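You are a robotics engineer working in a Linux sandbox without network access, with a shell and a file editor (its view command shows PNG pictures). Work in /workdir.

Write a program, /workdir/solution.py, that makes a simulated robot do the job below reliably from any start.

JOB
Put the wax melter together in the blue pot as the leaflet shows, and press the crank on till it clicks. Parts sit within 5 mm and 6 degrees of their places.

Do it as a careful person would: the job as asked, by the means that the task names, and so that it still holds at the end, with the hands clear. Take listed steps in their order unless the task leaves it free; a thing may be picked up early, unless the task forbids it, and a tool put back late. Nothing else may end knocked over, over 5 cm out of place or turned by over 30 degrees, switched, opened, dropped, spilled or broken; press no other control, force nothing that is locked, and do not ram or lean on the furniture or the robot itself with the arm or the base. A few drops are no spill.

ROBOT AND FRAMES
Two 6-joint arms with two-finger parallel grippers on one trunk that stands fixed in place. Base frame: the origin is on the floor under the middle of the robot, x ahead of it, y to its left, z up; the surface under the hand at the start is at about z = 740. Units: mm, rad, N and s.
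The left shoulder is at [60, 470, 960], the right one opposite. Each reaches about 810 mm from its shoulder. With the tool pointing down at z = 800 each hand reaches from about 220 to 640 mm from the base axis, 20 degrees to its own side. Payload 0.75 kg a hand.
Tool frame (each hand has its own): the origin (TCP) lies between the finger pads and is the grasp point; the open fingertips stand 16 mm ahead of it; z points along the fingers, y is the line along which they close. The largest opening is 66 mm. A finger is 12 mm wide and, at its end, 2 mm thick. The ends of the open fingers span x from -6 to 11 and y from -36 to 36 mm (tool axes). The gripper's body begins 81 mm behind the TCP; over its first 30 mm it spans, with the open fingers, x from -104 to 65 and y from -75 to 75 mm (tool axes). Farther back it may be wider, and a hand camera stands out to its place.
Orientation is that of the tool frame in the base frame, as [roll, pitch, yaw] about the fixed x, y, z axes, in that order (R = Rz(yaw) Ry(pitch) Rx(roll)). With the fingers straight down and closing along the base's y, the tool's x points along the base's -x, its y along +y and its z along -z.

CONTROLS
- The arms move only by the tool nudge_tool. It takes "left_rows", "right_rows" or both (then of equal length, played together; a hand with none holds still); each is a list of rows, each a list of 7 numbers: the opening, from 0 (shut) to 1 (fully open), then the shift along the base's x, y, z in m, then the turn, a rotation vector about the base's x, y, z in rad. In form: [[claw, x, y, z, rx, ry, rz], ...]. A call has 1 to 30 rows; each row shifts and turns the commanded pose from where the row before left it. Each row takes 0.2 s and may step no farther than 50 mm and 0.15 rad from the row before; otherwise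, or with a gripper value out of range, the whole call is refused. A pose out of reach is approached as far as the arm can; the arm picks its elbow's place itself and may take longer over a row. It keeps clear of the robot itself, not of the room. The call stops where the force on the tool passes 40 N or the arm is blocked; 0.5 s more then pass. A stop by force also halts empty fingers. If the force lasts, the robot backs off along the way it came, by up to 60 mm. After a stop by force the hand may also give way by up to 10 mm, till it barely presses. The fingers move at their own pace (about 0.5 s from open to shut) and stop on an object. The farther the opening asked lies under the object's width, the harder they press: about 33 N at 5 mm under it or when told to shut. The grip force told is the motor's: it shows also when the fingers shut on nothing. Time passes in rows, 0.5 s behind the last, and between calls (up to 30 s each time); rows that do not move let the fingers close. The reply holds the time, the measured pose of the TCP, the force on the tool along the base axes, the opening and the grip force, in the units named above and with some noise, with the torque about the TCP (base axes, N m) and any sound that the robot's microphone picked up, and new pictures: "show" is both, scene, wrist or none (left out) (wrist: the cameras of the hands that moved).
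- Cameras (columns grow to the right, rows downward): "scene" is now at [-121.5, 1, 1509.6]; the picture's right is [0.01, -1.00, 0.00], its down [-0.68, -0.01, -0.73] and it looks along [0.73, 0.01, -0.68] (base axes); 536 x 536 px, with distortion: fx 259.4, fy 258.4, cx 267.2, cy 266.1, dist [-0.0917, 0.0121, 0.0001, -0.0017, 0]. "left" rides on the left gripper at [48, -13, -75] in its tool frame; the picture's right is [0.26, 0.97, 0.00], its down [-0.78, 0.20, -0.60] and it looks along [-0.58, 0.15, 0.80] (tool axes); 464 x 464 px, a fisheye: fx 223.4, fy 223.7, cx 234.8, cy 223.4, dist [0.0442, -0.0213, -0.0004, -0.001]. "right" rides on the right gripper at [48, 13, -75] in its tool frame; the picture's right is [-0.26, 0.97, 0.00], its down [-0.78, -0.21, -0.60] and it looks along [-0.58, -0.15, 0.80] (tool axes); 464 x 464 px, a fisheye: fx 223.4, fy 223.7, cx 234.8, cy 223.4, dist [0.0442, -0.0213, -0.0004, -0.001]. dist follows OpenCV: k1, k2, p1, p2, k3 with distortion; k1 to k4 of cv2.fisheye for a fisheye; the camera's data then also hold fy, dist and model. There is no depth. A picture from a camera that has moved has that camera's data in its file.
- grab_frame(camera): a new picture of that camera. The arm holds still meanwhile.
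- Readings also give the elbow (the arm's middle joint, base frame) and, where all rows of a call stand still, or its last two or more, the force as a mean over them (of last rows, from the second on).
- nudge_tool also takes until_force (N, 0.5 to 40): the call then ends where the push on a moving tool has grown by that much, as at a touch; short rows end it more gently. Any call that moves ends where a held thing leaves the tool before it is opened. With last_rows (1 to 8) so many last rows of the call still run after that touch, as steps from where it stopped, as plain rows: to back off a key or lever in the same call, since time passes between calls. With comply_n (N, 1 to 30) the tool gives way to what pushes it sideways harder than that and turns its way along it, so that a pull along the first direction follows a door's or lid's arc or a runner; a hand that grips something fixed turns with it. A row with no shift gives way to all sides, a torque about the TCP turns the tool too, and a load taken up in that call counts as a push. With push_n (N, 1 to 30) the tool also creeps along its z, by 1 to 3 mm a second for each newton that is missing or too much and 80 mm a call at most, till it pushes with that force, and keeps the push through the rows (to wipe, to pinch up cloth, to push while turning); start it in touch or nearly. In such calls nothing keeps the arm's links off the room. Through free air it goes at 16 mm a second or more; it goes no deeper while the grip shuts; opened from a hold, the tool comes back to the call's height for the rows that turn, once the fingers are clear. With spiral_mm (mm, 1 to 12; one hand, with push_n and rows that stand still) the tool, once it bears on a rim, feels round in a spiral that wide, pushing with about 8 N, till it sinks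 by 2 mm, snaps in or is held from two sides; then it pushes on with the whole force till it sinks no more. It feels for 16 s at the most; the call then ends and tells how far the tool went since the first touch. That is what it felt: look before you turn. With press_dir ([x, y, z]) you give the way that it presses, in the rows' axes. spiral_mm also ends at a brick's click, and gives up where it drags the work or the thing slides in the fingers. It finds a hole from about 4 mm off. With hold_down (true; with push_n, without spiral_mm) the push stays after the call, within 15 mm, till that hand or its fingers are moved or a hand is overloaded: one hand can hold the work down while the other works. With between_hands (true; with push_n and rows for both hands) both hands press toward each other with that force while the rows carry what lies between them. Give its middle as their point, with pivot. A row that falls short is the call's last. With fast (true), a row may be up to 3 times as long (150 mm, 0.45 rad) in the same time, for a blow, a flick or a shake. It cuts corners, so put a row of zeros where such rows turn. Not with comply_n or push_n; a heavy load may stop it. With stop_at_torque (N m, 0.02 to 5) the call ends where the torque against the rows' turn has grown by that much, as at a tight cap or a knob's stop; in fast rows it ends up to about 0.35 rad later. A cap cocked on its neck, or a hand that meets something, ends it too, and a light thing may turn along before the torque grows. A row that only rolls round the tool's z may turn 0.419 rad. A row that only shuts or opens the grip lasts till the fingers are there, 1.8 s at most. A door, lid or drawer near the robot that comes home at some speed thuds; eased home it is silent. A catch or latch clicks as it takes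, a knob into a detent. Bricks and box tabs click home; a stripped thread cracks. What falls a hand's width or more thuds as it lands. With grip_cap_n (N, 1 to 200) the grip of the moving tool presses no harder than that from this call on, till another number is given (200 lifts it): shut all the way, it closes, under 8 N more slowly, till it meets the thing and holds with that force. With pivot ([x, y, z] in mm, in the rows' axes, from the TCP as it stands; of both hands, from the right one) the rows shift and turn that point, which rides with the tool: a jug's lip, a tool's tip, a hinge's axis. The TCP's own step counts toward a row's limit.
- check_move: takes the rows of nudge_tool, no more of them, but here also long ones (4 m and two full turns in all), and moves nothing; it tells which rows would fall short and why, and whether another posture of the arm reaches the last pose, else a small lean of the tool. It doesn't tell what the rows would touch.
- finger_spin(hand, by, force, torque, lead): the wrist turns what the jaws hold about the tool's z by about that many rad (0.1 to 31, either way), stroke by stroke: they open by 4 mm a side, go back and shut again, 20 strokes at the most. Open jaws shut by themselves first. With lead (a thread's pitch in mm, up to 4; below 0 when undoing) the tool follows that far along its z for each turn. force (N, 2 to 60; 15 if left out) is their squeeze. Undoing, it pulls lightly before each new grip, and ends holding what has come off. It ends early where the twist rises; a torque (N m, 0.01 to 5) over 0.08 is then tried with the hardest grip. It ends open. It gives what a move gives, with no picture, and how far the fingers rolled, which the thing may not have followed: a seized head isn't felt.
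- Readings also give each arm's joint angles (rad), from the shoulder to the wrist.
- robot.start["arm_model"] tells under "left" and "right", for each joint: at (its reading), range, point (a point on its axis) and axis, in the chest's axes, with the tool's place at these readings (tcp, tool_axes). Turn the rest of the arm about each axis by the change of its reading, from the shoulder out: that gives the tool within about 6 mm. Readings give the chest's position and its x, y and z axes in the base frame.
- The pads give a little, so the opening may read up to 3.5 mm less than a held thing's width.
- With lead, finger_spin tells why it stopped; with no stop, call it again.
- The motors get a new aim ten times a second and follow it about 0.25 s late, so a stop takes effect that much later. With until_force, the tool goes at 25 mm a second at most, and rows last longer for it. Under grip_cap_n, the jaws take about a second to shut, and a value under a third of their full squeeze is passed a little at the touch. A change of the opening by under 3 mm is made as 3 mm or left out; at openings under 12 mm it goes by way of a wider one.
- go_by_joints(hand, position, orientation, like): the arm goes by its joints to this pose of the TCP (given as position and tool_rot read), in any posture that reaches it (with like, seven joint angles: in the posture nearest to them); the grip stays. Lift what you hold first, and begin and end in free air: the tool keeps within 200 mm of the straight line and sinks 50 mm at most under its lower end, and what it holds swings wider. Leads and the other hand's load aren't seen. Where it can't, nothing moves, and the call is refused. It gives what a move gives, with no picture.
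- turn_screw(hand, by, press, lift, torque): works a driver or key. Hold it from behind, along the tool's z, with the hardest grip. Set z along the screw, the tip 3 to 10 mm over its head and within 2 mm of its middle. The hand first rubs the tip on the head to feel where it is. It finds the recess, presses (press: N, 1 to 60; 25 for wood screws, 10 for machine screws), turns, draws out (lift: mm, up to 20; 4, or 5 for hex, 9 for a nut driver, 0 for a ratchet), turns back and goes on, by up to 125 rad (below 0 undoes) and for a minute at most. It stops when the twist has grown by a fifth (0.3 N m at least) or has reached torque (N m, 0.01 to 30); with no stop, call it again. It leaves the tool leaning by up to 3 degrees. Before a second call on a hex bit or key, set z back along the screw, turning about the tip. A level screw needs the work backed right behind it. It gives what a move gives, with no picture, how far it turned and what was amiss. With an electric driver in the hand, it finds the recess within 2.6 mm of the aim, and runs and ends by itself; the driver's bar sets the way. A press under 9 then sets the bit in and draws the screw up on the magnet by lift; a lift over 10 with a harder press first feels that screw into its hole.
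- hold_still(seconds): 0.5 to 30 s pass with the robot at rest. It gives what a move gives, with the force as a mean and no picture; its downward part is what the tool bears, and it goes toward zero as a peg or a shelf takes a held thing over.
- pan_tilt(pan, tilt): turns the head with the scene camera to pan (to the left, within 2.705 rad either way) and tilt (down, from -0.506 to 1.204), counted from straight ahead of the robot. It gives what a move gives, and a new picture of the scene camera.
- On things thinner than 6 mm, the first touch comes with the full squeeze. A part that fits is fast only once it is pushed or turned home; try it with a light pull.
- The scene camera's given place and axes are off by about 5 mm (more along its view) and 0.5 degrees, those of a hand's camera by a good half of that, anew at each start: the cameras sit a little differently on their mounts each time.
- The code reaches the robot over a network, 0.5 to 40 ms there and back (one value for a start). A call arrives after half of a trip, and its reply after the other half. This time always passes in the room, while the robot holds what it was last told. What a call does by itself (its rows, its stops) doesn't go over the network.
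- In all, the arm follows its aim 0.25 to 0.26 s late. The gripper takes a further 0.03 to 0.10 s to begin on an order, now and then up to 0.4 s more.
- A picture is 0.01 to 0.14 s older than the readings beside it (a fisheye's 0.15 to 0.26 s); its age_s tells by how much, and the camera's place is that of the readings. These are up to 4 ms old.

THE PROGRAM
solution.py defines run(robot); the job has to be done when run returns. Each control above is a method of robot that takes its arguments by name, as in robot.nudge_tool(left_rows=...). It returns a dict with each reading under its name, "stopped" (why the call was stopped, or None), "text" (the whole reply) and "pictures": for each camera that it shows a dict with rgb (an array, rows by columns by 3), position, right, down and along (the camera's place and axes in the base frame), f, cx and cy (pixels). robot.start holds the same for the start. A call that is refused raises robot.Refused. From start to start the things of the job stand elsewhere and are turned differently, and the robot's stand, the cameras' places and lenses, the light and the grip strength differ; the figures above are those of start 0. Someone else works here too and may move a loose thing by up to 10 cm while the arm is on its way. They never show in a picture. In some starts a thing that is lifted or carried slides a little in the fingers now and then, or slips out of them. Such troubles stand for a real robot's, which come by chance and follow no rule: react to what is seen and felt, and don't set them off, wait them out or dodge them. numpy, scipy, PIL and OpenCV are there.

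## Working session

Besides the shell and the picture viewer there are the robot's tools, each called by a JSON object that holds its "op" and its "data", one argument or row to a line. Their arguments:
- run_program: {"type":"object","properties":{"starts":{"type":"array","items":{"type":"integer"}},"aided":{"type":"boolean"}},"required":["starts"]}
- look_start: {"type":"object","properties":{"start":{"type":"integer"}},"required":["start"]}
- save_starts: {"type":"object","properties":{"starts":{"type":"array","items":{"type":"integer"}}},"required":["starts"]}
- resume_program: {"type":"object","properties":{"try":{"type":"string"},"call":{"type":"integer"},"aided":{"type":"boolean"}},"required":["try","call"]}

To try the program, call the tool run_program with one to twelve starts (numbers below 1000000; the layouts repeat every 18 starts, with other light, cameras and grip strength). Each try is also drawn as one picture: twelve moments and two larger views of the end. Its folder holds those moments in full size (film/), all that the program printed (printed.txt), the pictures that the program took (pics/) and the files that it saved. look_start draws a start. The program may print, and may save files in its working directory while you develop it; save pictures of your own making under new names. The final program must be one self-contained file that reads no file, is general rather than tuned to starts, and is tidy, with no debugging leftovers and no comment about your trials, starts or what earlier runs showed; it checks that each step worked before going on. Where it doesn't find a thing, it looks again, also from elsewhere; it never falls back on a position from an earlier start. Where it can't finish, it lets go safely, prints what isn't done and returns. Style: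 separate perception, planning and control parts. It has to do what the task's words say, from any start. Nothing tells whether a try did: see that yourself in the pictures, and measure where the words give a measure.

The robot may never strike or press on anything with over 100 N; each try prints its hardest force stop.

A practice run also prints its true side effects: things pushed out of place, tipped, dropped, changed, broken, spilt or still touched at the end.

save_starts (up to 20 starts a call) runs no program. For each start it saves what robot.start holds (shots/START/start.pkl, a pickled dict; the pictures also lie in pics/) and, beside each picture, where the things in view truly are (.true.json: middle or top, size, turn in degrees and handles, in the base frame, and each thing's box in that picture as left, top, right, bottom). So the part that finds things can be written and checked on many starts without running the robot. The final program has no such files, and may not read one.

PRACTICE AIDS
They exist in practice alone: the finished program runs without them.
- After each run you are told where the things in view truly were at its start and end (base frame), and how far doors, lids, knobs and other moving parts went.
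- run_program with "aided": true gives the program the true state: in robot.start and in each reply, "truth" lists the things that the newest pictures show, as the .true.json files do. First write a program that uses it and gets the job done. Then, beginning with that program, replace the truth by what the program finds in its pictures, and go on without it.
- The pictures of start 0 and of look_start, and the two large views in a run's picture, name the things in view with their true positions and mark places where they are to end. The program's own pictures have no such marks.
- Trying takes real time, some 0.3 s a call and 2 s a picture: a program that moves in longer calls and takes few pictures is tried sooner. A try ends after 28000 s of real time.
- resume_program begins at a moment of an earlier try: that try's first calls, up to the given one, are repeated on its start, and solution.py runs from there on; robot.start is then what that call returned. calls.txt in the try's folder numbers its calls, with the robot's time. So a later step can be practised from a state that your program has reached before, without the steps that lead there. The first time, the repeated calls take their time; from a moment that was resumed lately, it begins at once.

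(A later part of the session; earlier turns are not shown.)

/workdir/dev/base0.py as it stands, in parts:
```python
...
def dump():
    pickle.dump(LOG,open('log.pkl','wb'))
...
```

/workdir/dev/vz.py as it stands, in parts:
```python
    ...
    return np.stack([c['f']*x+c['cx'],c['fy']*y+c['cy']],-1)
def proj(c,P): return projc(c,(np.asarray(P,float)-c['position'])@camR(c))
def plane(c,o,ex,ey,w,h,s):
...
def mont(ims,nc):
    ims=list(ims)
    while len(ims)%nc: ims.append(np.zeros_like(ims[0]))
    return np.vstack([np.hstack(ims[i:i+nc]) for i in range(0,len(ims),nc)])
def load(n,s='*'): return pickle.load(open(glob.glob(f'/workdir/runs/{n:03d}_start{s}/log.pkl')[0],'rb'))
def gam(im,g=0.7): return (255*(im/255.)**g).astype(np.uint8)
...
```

View /workdir/m0.png

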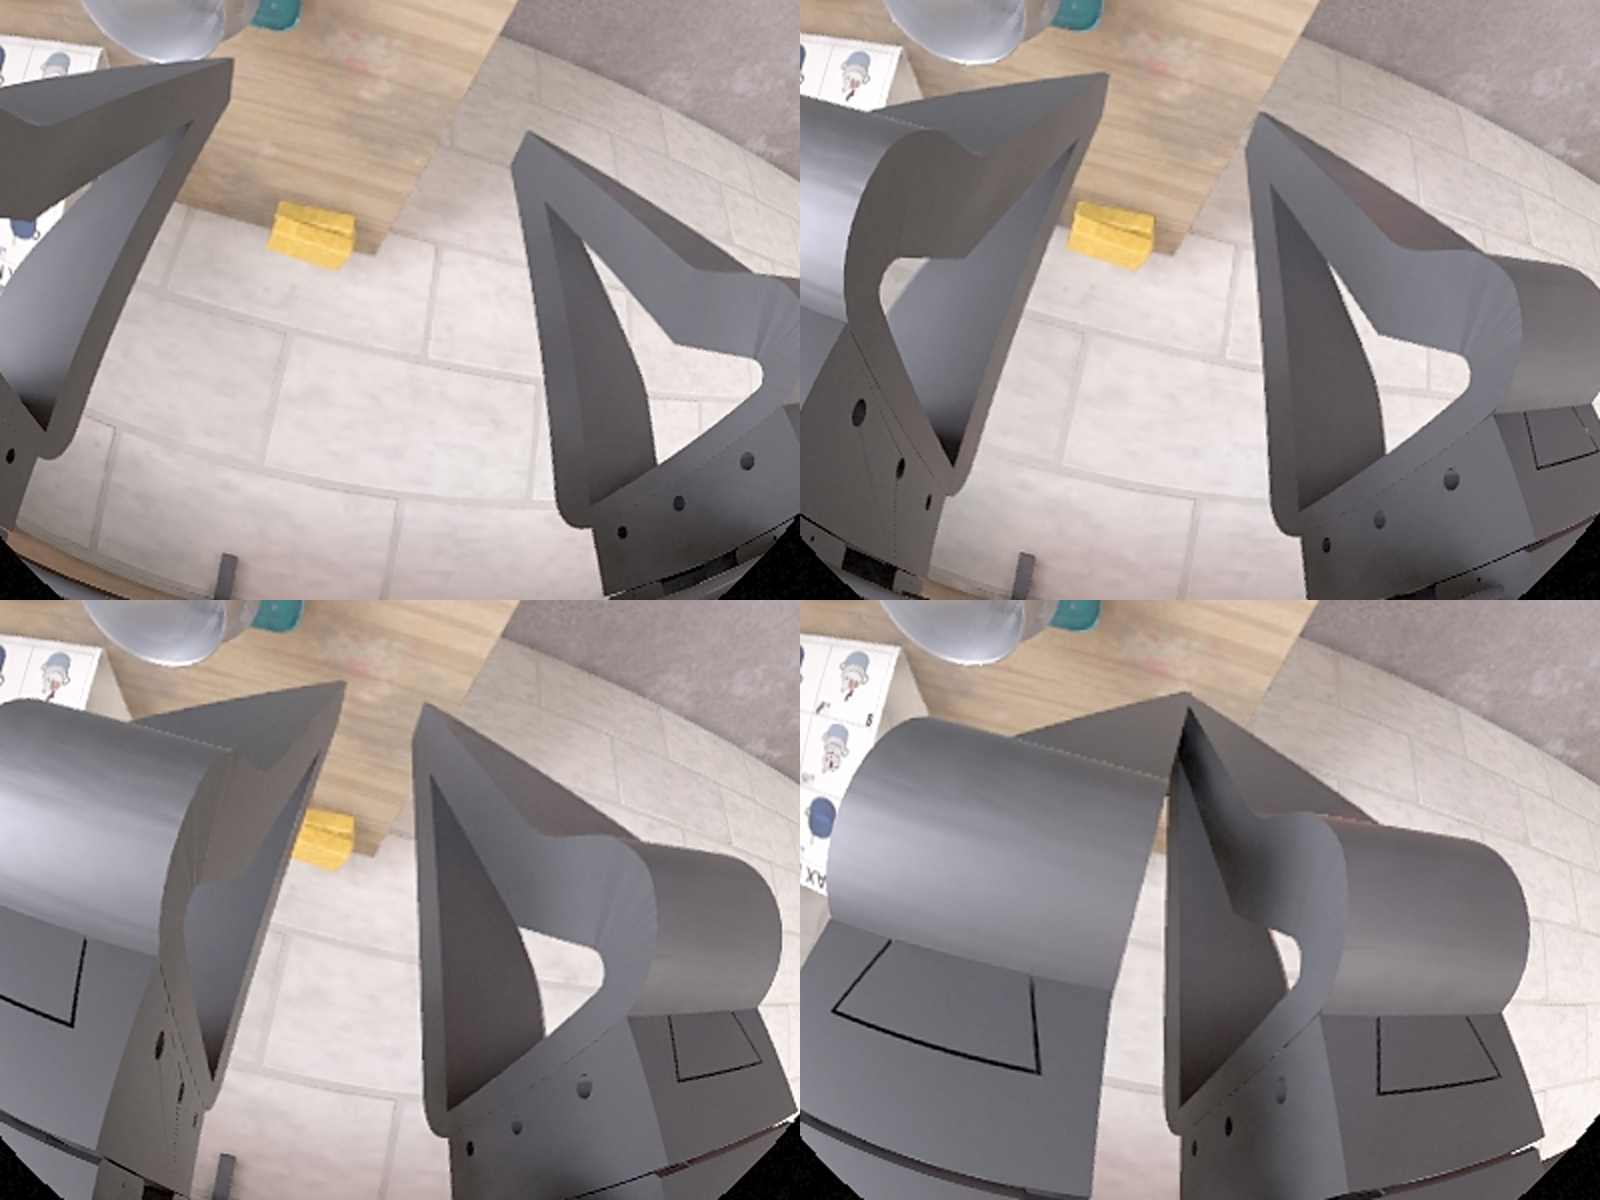

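```bash
cd /workdir
mkdir -p src; cat > src/a_geometry.py <<'EOF'
"""Put the wax melter together in the blue pot.

The file has five parts: geometry, the shapes of the things, perception,
control and planning.  Lengths are in mm, angles in rad, and a pose is a 4 x 4
matrix in the base frame unless something else is said.
"""
import itertools
import math

import cv2
import numpy as np
from scipy.spatial import ConvexHull, cKDTree
from scipy.spatial.transform import Rotation

# =============================================================================
# Geometry
# =============================================================================

DEG = math.pi / 180
TABLE_Z = 740.0
TRAY_Z = TABLE_Z + 4.0
SIDE = {"left": 1.0, "right": -1.0}
SHOULDER = {hand: np.array([60.0, 470.0 * s, 960.0]) for hand, s in SIDE.items()}
ELBOW_OFFSET, UPPER_ARM, FOREARM, HAND_LENGTH = 59.5, 300.0, 300.0, 199.75
FULL_OPENING = 66.0


def shift(x=0.0, y=0.0, z=0.0):
    return np.array([[1, 0, 0, x], [0, 1, 0, y], [0, 0, 1, z], [0, 0, 0, 1.0]])


def turn_x(angle):
    c, s = math.cos(angle), math.sin(angle)
    return np.array([[1, 0, 0, 0], [0, c, -s, 0], [0, s, c, 0], [0, 0, 0, 1.0]])


def turn_y(angle):
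    c, s = math.cos(angle), math.sin(angle)
    return np.array([[c, 0, s, 0], [0, 1, 0, 0], [-s, 0, c, 0], [0, 0, 0, 1.0]])


def turn_z(angle):
    c, s = math.cos(angle), math.sin(angle)
    return np.array([[c, -s, 0, 0], [s, c, 0, 0], [0, 0, 1, 0], [0, 0, 0, 1.0]])


def pose_of(position, axes):
    pose = np.eye(4)
    pose[:3, :3], pose[:3, 3] = axes, position
    return pose


def motion(six):
    """The pose for a shift and a rotation vector."""
    return pose_of(six[:3], cv2.Rodrigues(np.array(six[3:], float))[0])


def inverse(pose):
    return pose_of(-pose[:3, 3] @ pose[:3, :3], pose[:3, :3].T)


def apply(pose, points):
    return np.asarray(points, float) @ pose[:3, :3].T + pose[:3, 3]


def difference(start, end):
    """The shift and rotation vector, in base axes, from one pose to another."""
    turn = Rotation.from_matrix(end[:3, :3] @ start[:3, :3].T).as_rotvec()
    return np.concatenate([end[:3, 3] - start[:3, 3], turn])


def displaced(pose, six):
    """The pose shifted, and turned about its own origin, in base axes."""
    return pose_of(pose[:3, 3] + six[:3], motion(six)[:3, :3] @ pose[:3, :3])


def raised(pose, height):
    return shift(z=height) @ pose


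def at_height(pose, z):
    return raised(pose, z - pose[2, 3])


def length(vectors):
    return np.linalg.norm(vectors, axis=-1)


def unit(vectors):
    return vectors / (length(vectors)[..., None] + 1e-12)


def wrapped(angle, period=2 * math.pi):
    return (angle + period / 2) % period - period / 2


def bearing(vector):
    return math.atan2(vector[1], vector[0])


def yaw_of(pose):
    return bearing(pose[:2, 0])


def tilt_of(pose):
    return math.acos(np.clip(pose[2, 2], -1, 1))


def upright(pose):
    return shift(*pose[:3, 3]) @ turn_z(yaw_of(pose))


def tool_pose(position, heading, lean=0.0):
    """Fingers down, the camera looking along heading, the tips leant that way."""
    return shift(*position) @ turn_z(heading) @ turn_y(math.pi - lean)


def outward(hand, point):
    """The bearing of a point from a shoulder."""
    return bearing(np.asarray(point[:2]) - SHOULDER[hand][:2])


def forward_kinematics(hand, q):
    s = -SIDE[hand]
    return (shift(*SHOULDER[hand]) @ turn_z(s * q[0]) @ turn_y(q[1])
            @ shift(ELBOW_OFFSET, 0, UPPER_ARM) @ turn_y(q[2]) @ shift(z=FOREARM)
            @ turn_z(s * q[3]) @ turn_y(q[4]) @ turn_z(s * q[5]) @ shift(z=HAND_LENGTH))


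def inverse_kinematics(hand, pose):
    """Joint angles with the elbow up and the wrist bent down; None out of reach."""
    wrist = pose[:3, 3] - HAND_LENGTH * pose[:3, 2] - SHOULDER[hand]
    upper, kink = math.hypot(ELBOW_OFFSET, UPPER_ARM), math.atan2(ELBOW_OFFSET, UPPER_ARM)
    cosine = (wrist @ wrist - upper ** 2 - FOREARM ** 2) / (2 * upper * FOREARM)
    if abs(cosine) > 1.002:
        return None
    bend, waist = math.acos(np.clip(cosine, -1, 1)), bearing(wrist)
    shoulder = (math.atan2(length(wrist[:2]), wrist[2]) - kink
                - math.atan2(FOREARM * math.sin(bend), upper + FOREARM * math.cos(bend)))
    m = (turn_z(waist) @ turn_y(shoulder + bend + kink)).T @ pose
    s = -SIDE[hand]
    return np.array([s * waist, shoulder, bend + kink, s * math.atan2(m[1, 2], m[0, 2]),
                     math.acos(np.clip(m[2, 2], -1, 1)), s * math.atan2(m[2, 1], -m[2, 0])])


EOF
cat > src/b_solids.py <<'EOF'
# =============================================================================
# Shapes
# =============================================================================

EDGE_SPACING = 3.0


def line_samples(start, end, spacing=EDGE_SPACING):
    """Rows of (point, tangent) along a straight edge."""
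    start, end = np.asarray(start, float), np.asarray(end, float)
    count = int(length(end - start) / spacing)
    share = (np.arange(count) + 0.5) / max(count, 1)
    return np.hstack([start + share[:, None] * (end - start),
                      np.tile(unit(end - start), (count, 1))])


def arc_samples(radius, z, centre=(0.0, 0.0), start=0.0, sweep=2 * math.pi):
    """Rows of (point, tangent) along a level arc."""
    count = int(np.clip(2 * math.pi * radius / EDGE_SPACING, 16, 90) * sweep / (2 * math.pi))
    angle = start + sweep * (np.arange(count) + 0.5) / count
    c, s = np.cos(angle), np.sin(angle)
    return np.column_stack([centre[0] + radius * c, centre[1] + radius * s,
                            np.full(count, z), -s, c, np.zeros(count)])


class Turned:
    """A solid of revolution, given by its outline of (radius, height) corners."""

    def __init__(self, outline, place=np.eye(4)):
        self.outline = np.array(outline, float)
        self.place = place
        self.circles = [arc_samples(r, z) for r, z in self.outline if r > 0]

    def edges(self, eye):
        """Its circles, and the flanks that are seen from eye."""
        eye = apply(inverse(self.place), eye)
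        curves = list(self.circles)
        for (r0, z0), (r1, z1) in zip(self.outline, self.outline[1:]):
            if z1 - z0 < EDGE_SPACING:
                continue
            cosine = (r0 + (r1 - r0) * (eye[2] - z0) / (z1 - z0)) / (length(eye[:2]) + 1e-9)
            for sign in (-1, 1) if abs(cosine) < 1 else ():
                angle = bearing(eye) + sign * math.acos(cosine)
                c, s = math.cos(angle), math.sin(angle)
                curves.append(line_samples((r0 * c, r0 * s, z0), (r1 * c, r1 * s, z1), 2.0))
        return [np.hstack([apply(self.place, c[:, :3]), c[:, 3:] @ self.place[:3, :3].T])
                for c in curves]

    def cuts(self, eye, points):
        """Which of the sight lines from eye to the points pass through it."""
        local = inverse(self.place)
        eye = apply(local, eye)
        ray = (apply(local, points) - eye)[:, None, :]
        (r0, z0), (r1, z1) = self.outline[:-1].T, self.outline[1:].T
        rise = np.where(abs(z1 - z0) < 1e-3, 1e-3, z1 - z0)
        slope = (r1 - r0) / rise
        radius, growth = r0 + slope * (eye[2] - z0), slope * ray[..., 2]
        a = (ray[..., :2] ** 2).sum(-1) - growth ** 2
        b = ray[..., :2] @ eye[:2] - radius * growth
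        square = b * b - a * (eye[:2] @ eye[:2] - radius ** 2)
        hit = np.zeros(square.shape, bool)
        for sign in (-1, 1):
            t = (-b + sign * np.sqrt(np.maximum(square, 0))) / (a + 1e-12)
            share = (eye[2] + t * ray[..., 2] - z0) / rise
            hit |= (square > 0) & (t > 0) & (t < 1) & (share >= 0) & (share <= 1)
        return hit.any(axis=1)


class Convex:
    """A convex solid, given by its corners and the pairs of them that are edges."""

    def __init__(self, corners, pairs):
        corners = np.array(corners, float)
        self.faces = ConvexHull(corners).equations
        self.lines = [line_samples(corners[i], corners[j]) for i, j in pairs]

    def edges(self, eye):
        return self.lines

    def cuts(self, eye, points):
        outside = self.faces[:, :3] @ eye + self.faces[:, 3]
        rate = (points - eye) @ self.faces[:, :3].T + 1e-12
        t = -outside / rate
        enter = np.where(rate < 0, t, 0).max(axis=1).clip(0, None)
        leave = np.where(rate > 0, t, 1).min(axis=1).clip(None, 1)
        return enter < leave


class Rim:
    """The level outline of a rounded rectangle, which hides nothing."""

    def __init__(self, half_x, half_y, radius, z):
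        self.curves = []
        for k, (sx, sy) in enumerate([(1, 1), (-1, 1), (-1, -1), (1, -1)]):
            x, y = sx * (half_x - radius), sy * (half_y - radius)
            self.curves.append(arc_samples(radius, z, (x, y), k * math.pi / 2, math.pi / 2))
            side = ((x, sy * half_y, z), (-x, sy * half_y, z)) if sx == sy else \
                   ((sx * half_x, y, z), (sx * half_x, -y, z))
            self.curves.append(line_samples(*side, 2 * EDGE_SPACING))

    def edges(self, eye):
        return self.curves

    def cuts(self, eye, points):
        return np.zeros(len(points), bool)


def prism(polygon, bottom, top, sides=None):
    """An upright prism; sides names those of its sides that have edges."""
    n = len(polygon)
    corners = [(x, y, z) for z in (bottom, top) for x, y in polygon]
    sides = range(n) if sides is None else sides
    pairs = [(i + k, (i + 1) % n + k) for i in sides for k in (0, n)]
    return Convex(corners, pairs + [(i, i + n) for i in sides if (i - 1) % n in sides])


def box(xs, ys, zs, sides=None):
    return prism([(xs[0], ys[0]), (xs[1], ys[0]), (xs[1], ys[1]), (xs[0], ys[1])], *zs, sides)


def rod(start, end, radius):
    along = np.subtract(end, start)
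    place = shift(*start) @ turn_z(bearing(along)) @ turn_y(math.pi / 2)
    solid = Turned([(radius, 0), (radius, length(along))], place)
    solid.circles = []
    return solid


EOF
cat > src/c_shapes.py <<'EOF'
# Each shape stands on z = 0 about its own axis.  Once assembled, x of every
# part points to the pot's post.
POT_RADIUS, POT_HEIGHT, POST_X = 75.0, 90.0, 90.0
PORT_Y, BOSS_Y, KNOB_X = 37.0, -40.0, -54.0

SHAPES = {
    "tray": [Rim(150, 125, 25, 12)],
    "block": [box((-27.5, 27.5), (-85, 85), (0, 32), ()), Rim(27.5, 85, 6, 32)],
    "pot": [Turned([(0, 0), (POT_RADIUS, 0), (POT_RADIUS, POT_HEIGHT), (73, POT_HEIGHT),
                    (73, 3), (0, 3)]),
            Turned([(4, 85), (4, 135), (0, 135)], shift(POST_X)),
            box((75, 97), (-7, 7), (70, 85), (0, 1, 2))]
           + [rod((-22, s * 105.5, 75), (22, s * 105.5, 75), 4) for s in (-1, 1)]
           + [rod((x, s * 72, 75), (x, s * 100, 75), 4) for s in (-1, 1) for x in (-28, 28)],
    "trivet": [Turned([(69, 0), (69, 15), (65, 15), (65, 0)]),
               box((-6, 6), (-64, 64), (0, 15), (1, 3))],
    "wax pot": [Turned([(0, 0), (60, 0), (60, 58), (70.5, 58), (70.5, 60), (60, 60), (60, 95), (58.5, 95),
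                        (58.5, 2), (0, 2)]),
                Turned([(14, 2), (14, 25), (11, 25), (5, 18)])],
    "stirrer": [Turned([(0, 0), (4, 0), (4, 142), (0, 142)]),
                box((-1, 1), (4, 47), (30, 45), (1, 2, 3)), box((-1, 1), (-47, -4), (30, 45), (0, 1, 3))],
    "lid": [Turned([(0, 0), (56, 0), (56, 10), (64, 10), (64, 12), (0, 12)]),
            Turned([(10, 12), (10, 45), (4.8, 45), (4.8, 12)]),
            Turned([(16, 12), (16, 12.01)], shift(y=PORT_Y)),
            Turned([(7, 12), (7, 24), (5, 24), (2.5, 20)], shift(y=BOSS_Y)),
            prism([(63, -13), (97, -13), (102, -8), (102, 8), (97, 13), (63, 13)], 10, 12, range(5)),
            Turned([(5.5, 12), (5.5, 12.01)], shift(POST_X))],
    "strainer": [Turned([(0, 0), (15, 0), (15, 18), (20, 18), (20, 32), (16, 32), (13, 28), (13, 2), (0, 2)])],
    "stopper": [Turned([(0, 0), (12, 0), (12, 9), (17, 9), (17, 12), (7, 12), (7, 22), (0, 22)])],
    "thermometer": [Turned([(0, 0), (2, 0), (2, 59), (15, 59), (15, 71), (13.5, 71), (0, 71)])],
    "crank": [Turned([(0, 10), (4, 10), (6, 0), (10, 0), (10, 20), (0, 20)]),
              box((-61, -9), (-6, 6), (0, 8), (0, 2, 3)),
              Turned([(7, 8), (8, 16), (8, 28), (6, 36), (0, 36)], shift(KNOB_X))],
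}

# A finger in the tool's frame, with its pad at y = 0.
FINGER = np.array([(6, 0, 16), (-6, 0, 16), (6, 2, 16), (-6, 2, 16),
                   (-18, 1, -50), (14, 25, -25), (16, 1, -50), (-18, 40, -50)])


EOF
cat > src/d_vision.py <<'EOF'
# =============================================================================
# Perception
# =============================================================================


class Unknown:
    """Numbers that a fit may change, each expected within its spread of zero."""

    def __init__(self, spread):
        self.spread = np.array(spread, float)
        self.value = np.zeros(len(self.spread))


def loose(mm, degrees):
    """An unknown shift and turn, with one spread for all axes or one for each."""
    return Unknown(np.concatenate([np.broadcast_to(mm, 3), np.broadcast_to(degrees, 3) * DEG]))


class ArmErrors:
    """How an arm's tool and camera truly lie, given what its motors read."""

    def __init__(self, hand):
        self.hand = hand
        self.joints = Unknown(np.array([0.3, 0.3, 0.5, 3, 3, 3]) * DEG)
        self.flange = loose(4.0, 0.5)
        self.mount = loose(3.0, 0.4)

    def unknowns(self):
        return [self.joints, self.flange, self.mount]

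    def tool(self, q):
        return forward_kinematics(self.hand, q + self.joints.value) @ motion(self.flange.value)

    def angles(self, pose):
        q = inverse_kinematics(self.hand, pose @ inverse(motion(self.flange.value)))
        return None if q is None else q - self.joints.value


class Thing:
    """A shape with a pose: in the base frame, or in the tool frame of its holder."""

    def __init__(self, name, pose, solids=None):
        self.name = name
        self.solids = solids or SHAPES[name]
        points = np.vstack([c for s in self.solids for c in s.edges(np.array([999.0, 0, 0]))])
        self.middle = (points[:, :3].min(axis=0) + points[:, :3].max(axis=0)) / 2
        self.radius = length(points[:, :3] - self.middle).max() + 3
        self.put(pose)

    def put(self, pose, play=None, holder=None, pivot=None):
        """Take it to lie at pose, give or take play, which turns about pivot."""
        self.holder = holder
        self.play = play or loose((8, 8, 0.2), (0.1, 0.1, 10))
        self.anchor = shift(*(pose[:3, 3] if pivot is None else pivot))
        self.rest = inverse(self.anchor) @ pose

    @property
    def pose(self):
        return self.anchor @ motion(self.play.value) @ self.rest

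    @property
    def position(self):
        return self.pose[:3, 3]


class View:
    """One picture, with the means to tell where a point shows in it."""

    def __init__(self, picture, errors=None, tool=None, opening=0.0):
        self.lens = picture
        self.errors = errors
        self.hand = errors.hand if errors else None
        self.image = cv2.GaussianBlur((picture["rgb"].astype(np.float32) / 255) ** 0.7, (0, 0), 0.6)
        axes = np.column_stack([picture["right"], picture["down"], picture["along"]])
        self.mount = pose_of(picture["position"], Rotation.from_matrix(axes).as_matrix())
        self.fingers = []
        if errors:
            self.q = inverse_kinematics(self.hand, tool)
            self.mount = inverse(tool) @ self.mount
            self.wobble = loose(0.4, 0.15)
            self.fingers = [finger_thing(self.hand, side, opening) for side in (-1, 1)]
        else:
            self.wobble = loose(6.0, 0.6)

    @property
    def tool(self):
        return self.errors.tool(self.q) @ motion(self.wobble.value)

    def camera(self, holder=None):
        """The camera's pose in the base frame, or in its tool's if holder is given."""
        if not self.errors:
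            return self.mount @ motion(self.wobble.value)
        mount = self.mount @ motion(self.errors.mount.value)
        return mount if holder else self.tool @ mount

    def seen_pose(self, thing):
        return inverse(self.camera(thing.holder)) @ thing.pose

    def pixels(self, points):
        """Where points, given in the camera's frame, show in the picture."""
        x, y, z = np.moveaxis(points, -1, 0)
        k = self.lens["dist"]
        if self.lens["model"] == "fisheye":
            r = np.hypot(x, y) + 1e-9
            angle = np.minimum(np.arctan2(r, z), 1.5)
            a2 = angle * angle
            gain = angle * (1 + a2 * (k[0] + a2 * (k[1] + a2 * (k[2] + a2 * k[3])))) / r
            u, v = x * gain, y * gain
        else:
            x, y = x / np.maximum(z, 1), y / np.maximum(z, 1)
            r2 = x * x + y * y
            gain = 1 + r2 * (k[0] + r2 * (k[1] + r2 * k[4]))
            u = x * gain + 2 * k[2] * x * y + k[3] * (r2 + 2 * x * x)
            v = y * gain + k[2] * (r2 + 2 * y * y) + 2 * k[3] * x * y
        return np.stack([self.lens["f"] * u + self.lens["cx"],
                         self.lens["fy"] * v + self.lens["cy"]], axis=-1)

    def in_frame(self, pixels, margin=5):
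        rows, columns = self.image.shape[:2]
        u, v = np.moveaxis(pixels, -1, 0)
        inside = (u > margin) & (v > margin) & (u < columns - margin) & (v < rows - margin)
        if self.lens["model"] == "fisheye":
            inside &= np.hypot(u - self.lens["cx"], v - self.lens["cy"]) < 1.05 * self.lens["f"]
        return inside

    def colours(self, pixels):
        pixels = pixels.astype(np.float32)
        return cv2.remap(self.image, pixels[..., 0], pixels[..., 1], cv2.INTER_LINEAR,
                         borderMode=cv2.BORDER_REPLICATE)

    def hidden(self, points, things):
        """Which points, given in the camera's frame, lie behind things or fingers."""
        rays = unit(points)
        ends = points - 1.2 * rays
        hidden = np.zeros(len(points), bool)
        for thing in self.fingers + [t for t in things if t.holder in (None, self.hand)]:
            pose = self.seen_pose(thing)
            near = ~hidden & (length(np.cross(rays, apply(pose, thing.middle))) < thing.radius)
            if near.any():
                back = inverse(pose)
                local = apply(back, ends[near])
                hidden[near] = np.any([s.cuts(back[:3, 3], local) for s in thing.solids], axis=0)
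        return hidden


def finger_thing(hand, side, opening):
    blade = Convex(FINGER * (1, side, 1), [(0, 1), (1, 4), (2, 5)])
    root = Convex([(x, side * y, z) for x in (-20, 30) for y in (1, 45) for z in (-85, -32)], [])
    thing = Thing("finger", np.eye(4), [blade, root])
    thing.radius = 120.0
    thing.put(shift(y=side * opening / 2), holder=hand)
    return thing


def coolness(colours):
    """Above zero for blue and teal, below for wood."""
    return (colours[..., 2] - colours[..., 0]) / (colours[..., 2] + colours[..., 0] + 0.1)


class Outline:
    """The edges of one thing that one view should show, and where it does show them."""

    STEP = 0.5

    def __init__(self, view, thing, others):
        self.view, self.thing = view, thing
        pose = view.seen_pose(thing)
        curves = [c for solid in thing.solids for c in solid.edges(inverse(pose)[:3, 3])]
        rows = np.vstack(curves)
        curve = np.repeat(np.arange(len(curves)), [len(c) for c in curves])
        points = apply(pose, rows[:, :3])
        pixels = view.pixels(points)
        along = view.pixels(apply(pose, rows[:, :3] + 0.1 * rows[:, 3:])) - pixels
        keep = view.in_frame(pixels)
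        if thing not in view.fingers:
            keep[keep] = ~view.hidden(points[keep], {thing, *others})
        self.points, self.pixels, self.curve = rows[keep, :3], pixels[keep], curve[keep]
        self.along = unit(along[keep])
        self.across = self.along[:, ::-1] * (-1, 1)
        self.weight = np.minimum(length(along[keep]) * 10 * EDGE_SPACING / 3, 1)

    def __len__(self):
        return len(self.points)

    def profiles(self, reach):
        """Offsets across the edges, and the colours found there."""
        offsets = np.arange(-reach - 1.5, reach + 1.51, self.STEP)
        line = self.pixels[:, None] + offsets[:, None] * self.across[:, None]
        colours = sum(self.view.colours(line + s * self.along[:, None]) for s in (-1, 0, 1)) / 3
        return offsets[2:-2], colours

    def match(self, reach, by_tint=False):
        """Seek each edge within reach pixels; by_tint seeks a step from teal to wood."""
        offsets, colours = self.profiles(reach)
        if by_tint:
            cool = np.clip(coolness(colours), -0.03, 0.15)
            slope = cool[:, :-4] - cool[:, 4:]
        else:
            slope = length(colours[:, 3:-1] - colours[:, 1:-3])
        peak = (slope[:, 1:-1] >= slope[:, :-2]) & (slope[:, 1:-1] > slope[:, 2:])
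        nearness = np.exp(-0.5 * (offsets[1:-1] / (0.6 * reach)) ** 2)
        best = 1 + (peak * slope[:, 1:-1] * nearness).argmax(axis=1)
        rows = np.arange(len(self))
        before, top, after = (slope[rows, best + k] for k in (-1, 0, 1))
        fraction = 0.5 * (before - after) / np.minimum(before - 2 * top + after, -1e-9)
        offset = offsets[best] + self.STEP * np.clip(fraction, -0.5, 0.5)
        self.found = self.pixels + offset[:, None] * self.across
        self.contrast = peak[rows, best - 1] * np.clip((top - 0.008) / 0.025, 0, 1)
        self.trust = self.weight * self.contrast * np.where(self.crowded(), 0.2, 1)

    def crowded(self):
        """Which edges run so near to another one that the two blur together."""
        i, j = cKDTree(self.pixels).query_pairs(5.0, output_type="ndarray").T
        gap = abs(((self.pixels[i] - self.pixels[j]) * self.across[i]).sum(axis=1))
        parallel = abs((self.across[i] * self.across[j]).sum(axis=1)) > 0.9
        close = parallel & (self.curve[i] != self.curve[j]) & (gap > 0.6) & (gap < 3.0)
        return np.isin(np.arange(len(self)), np.concatenate([i[close], j[close]]))

    def misses(self, pose=None):
        """How many pixels each edge of the shape lies from the one that was found."""
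        pose = self.view.seen_pose(self.thing) if pose is None else pose
        return ((self.view.pixels(apply(pose, self.points)) - self.found) * self.across).sum(axis=1)

    def unknowns(self):
        errors = self.view.errors
        if self.thing.holder:
            return [self.thing.play, errors.mount]
        return [self.thing.play, self.view.wobble] + (errors.unknowns() if errors else [])


def outlines_of(views, things, others):
    every = (Outline(view, thing, others) for view in views for thing in things
             if thing.holder in (None, view.hand))
    return [outline for outline in every if len(outline) > 3]


def adjust(outlines, unknowns, tolerance):
    """One robust Gauss-Newton step that lays the outlines on their matches."""
    ends = np.cumsum([len(u.value) for u in unknowns])
    columns = {u: np.arange(end - len(u.value), end) for u, end in zip(unknowns, ends)}
    spread = np.concatenate([u.spread for u in unknowns])
    now = np.concatenate([u.value for u in unknowns]) / spread
    blocks = []
    for outline in outlines:
        free = [u for u in outline.unknowns() if u in columns]
        miss, slopes = outline.misses(), []
        for unknown in free:
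            for k, size in enumerate(unknown.spread):
                unknown.value[k] += 1e-3 * size
                slopes.append((outline.misses() - miss) / 1e-3)
                unknown.value[k] -= 1e-3 * size
        if free:
            index = np.concatenate([columns[u] for u in free])
            blocks.append((index, np.array(slopes).T, miss, outline.trust))
    step = np.zeros(len(now))
    for _ in range(4):
        matrix, vector = np.eye(len(now)), now.copy()
        for index, slopes, miss, trust in blocks:
            left = (miss + slopes @ step[index]) / tolerance
            weighted = slopes.T * (trust / (1 + left ** 2) ** 1.5 / tolerance ** 2)
            matrix[np.ix_(index, index)] += weighted @ slopes
            vector[index] += weighted @ miss
        step = -np.linalg.solve(matrix, vector)
    for unknown, index in columns.items():
        unknown.value += step[index] * unknown.spread


def fit(views, things, unknowns, others=(), reaches=(6, 4, 3, 2, 2), by_tint=False, fingers=False):
    """Change the unknowns till the things' edges lie on those in the views."""
    for reach in reaches:
        outlines = outlines_of(views, things, [*things, *others])
        if fingers:
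            outlines += [o for view in views for o in outlines_of([view], view.fingers, [])]
        for outline in outlines:
            outline.match(reach, by_tint)
        adjust(outlines, unknowns, max(0.35 * reach, 0.7))


def agreement(views, thing, others=()):
    """The share of a thing's edges that the views show where they should be."""
    good, total = 0.0, 8.0
    for outline in outlines_of(views, [thing], others):
        outline.match(4)
        good += (outline.weight * outline.contrast * np.exp(-0.5 * (outline.misses() / 1.2) ** 2)).sum()
        total += outline.weight.sum()
    return good / total


EOF
cat > dev/eng.py <<'EOF'
import glob,pickle,sys,time,os
for f in sorted(glob.glob('/workdir/src/[a-y]_*.py')): exec(compile(open(f).read(),f,'exec'))
from vz import load,mont,lab,gam
np.set_printoptions(precision=2,suppress=True,linewidth=200)
NAMES={'water pot':'pot','trivet':'trivet','wax pot':'wax pot','stirrer':'stirrer','melter lid':'lid','wax strainer':'strainer','stopper':'stopper','dial thermometer':'thermometer','crank':'crank','stirrer block':'block','lid tray':'tray','pot tray':'tray'}
def true_pose(t,side=1):
    n=NAMES[t['name']]; c=t['centre']; y=(t['yaw']+90)*DEG
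    if n=='crank':
        if t['tilt']>45: return shift(*c)@turn_z(y)@turn_x(side*88*DEG)@shift(26,0,-18)
        return shift(*c)@turn_z(y)@shift(26,0,-18)
    return shift(c[0],c[1],t['foot_top_z'][0])@turn_z(y)@shift({'pot':-11,'lid':-19}.get(n,0))
def true_things(truth): return {t['name']:Thing(NAMES[t['name']],true_pose(t)) for t in truth if t['name'] in NAMES}
def read_tool(o,h): return pose_of(o[h+'_position'],Rotation.from_euler('xyz',o[h+'_tool_rot']).as_matrix())
def mkview(o,h,E,pic=None):
    if h=='scene': return View(o['pictures'][h])
    return View((pic or o)['pictures'][h],E[h],read_tool(o,h),o[h+'_gripper_width'])
def draw(view,things,zoom=2,focus=None,size=None,fingers=False,others=()):
    ol=outlines_of([view],things,[*things,*others])+(outlines_of([view],view.fingers,[]) if fingers else [])
    im=gam(view.lens['rgb'][...,::-1]); x0=y0=0; n=im.shape[0]
    if focus is not None:
        P=np.vstack([o.pixels for o in ol if o.thing is focus] or [np.array([[0,0],[n,n]])]); c=(P.min(0)+P.max(0))/2; n=(P.max(0)-P.min(0)).max()+14; x0,y0=c-n/2
    if size: zoom=size/n
    N=size or int(n*zoom)
    im=cv2.warpAffine(im,np.array([[zoom,0,-x0*zoom],[0,zoom,-y0*zoom]],float),(N,N),flags=cv2.INTER_CUBIC)
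    for o in ol:
        for p in (o.pixels-(x0,y0))*zoom: cv2.circle(im,(int(p[0]*16),int(p[1]*16)),14,(255,0,255),-1,cv2.LINE_AA,4)
    return im
EOF
cat > dev/g1.py <<'EOF'
from eng import *
def setup(st):
    E={h:ArmErrors(h) for h in SIDE}
    L=load(4,st); T=true_things(L[0]['truth'])
    V=[mkview(o['read'],o['cam'],E,o) for o in L[1:]]
    for v,o in zip(V,L[1:]): v.tag=o['tag']
    return E,T,V
def state(E,T,V): return [u for e in E.values() for u in e.unknowns()]+[t.play for t in T.values()]+[v.wobble for v in V]
if __name__=='__main__':
    st=int(sys.argv[1]); E,T,V=setup(st); h=V[0].hand
    tr=[T['lid tray'],T['pot tray']]; t0=time.time()
    fit(V[::2],tr,E[h].unknowns(),list(T.values()),(30,20,10,6,4),by_tint=True)
    print(time.time()-t0,E[h].joints.value/DEG,E[h].flange.value,E[h].mount.value)
    th=[t for n,t in T.items() if n!='crank']
    fit(V[::2],th,E[h].unknowns()+[t.play for t in th],(),(4,3,2))
    print(time.time()-t0,E[h].joints.value/DEG,E[h].flange.value,E[h].mount.value)
    pickle.dump([u.value for u in state(E,T,V)],open(f'st{st}.pkl','wb'))
    cv2.imwrite(f'../m{st}.png',mont([draw(V[i-1],list(T.values()),size=640,focus=T[V[i-1].tag]) for i in {3:(3,12,26,39,55,58),10:(1,19,29,25,36,41)}[st]],3))
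EOF
cd dev; python3 g1.py 3 & python3 g1.py 10; wait
```

```text
0.7471234798431396 [-1.18 -0.4   0.28  3.09 -0.01 -0.88] [-4.48  3.57  1.11  0.   -0.    0.  ] [ 1.2   2.03  2.28 -0.    0.    0.  ]
3.5090878009796143 [-0.72 -0.24  0.12  3.1  -0.05 -0.68] [-4.55  3.73  0.5  -0.    0.    0.  ] [ 0.94  1.61  2.26 -0.   -0.    0.  ]
1.0326993465423584 [-1.05  0.39 -0.67  2.14  1.62  0.93] [-3.12 -1.99  1.   -0.   -0.    0.  ] [-0.73  0.92  2.26 -0.    0.    0.  ]
4.75039529800415 [-0.66 -0.19 -0.02  2.24  1.52  0.79] [-2.45 -1.93  0.33  0.   -0.    0.  ] [ 0.05  0.39  1.14 -0.   -0.    0.01]
```

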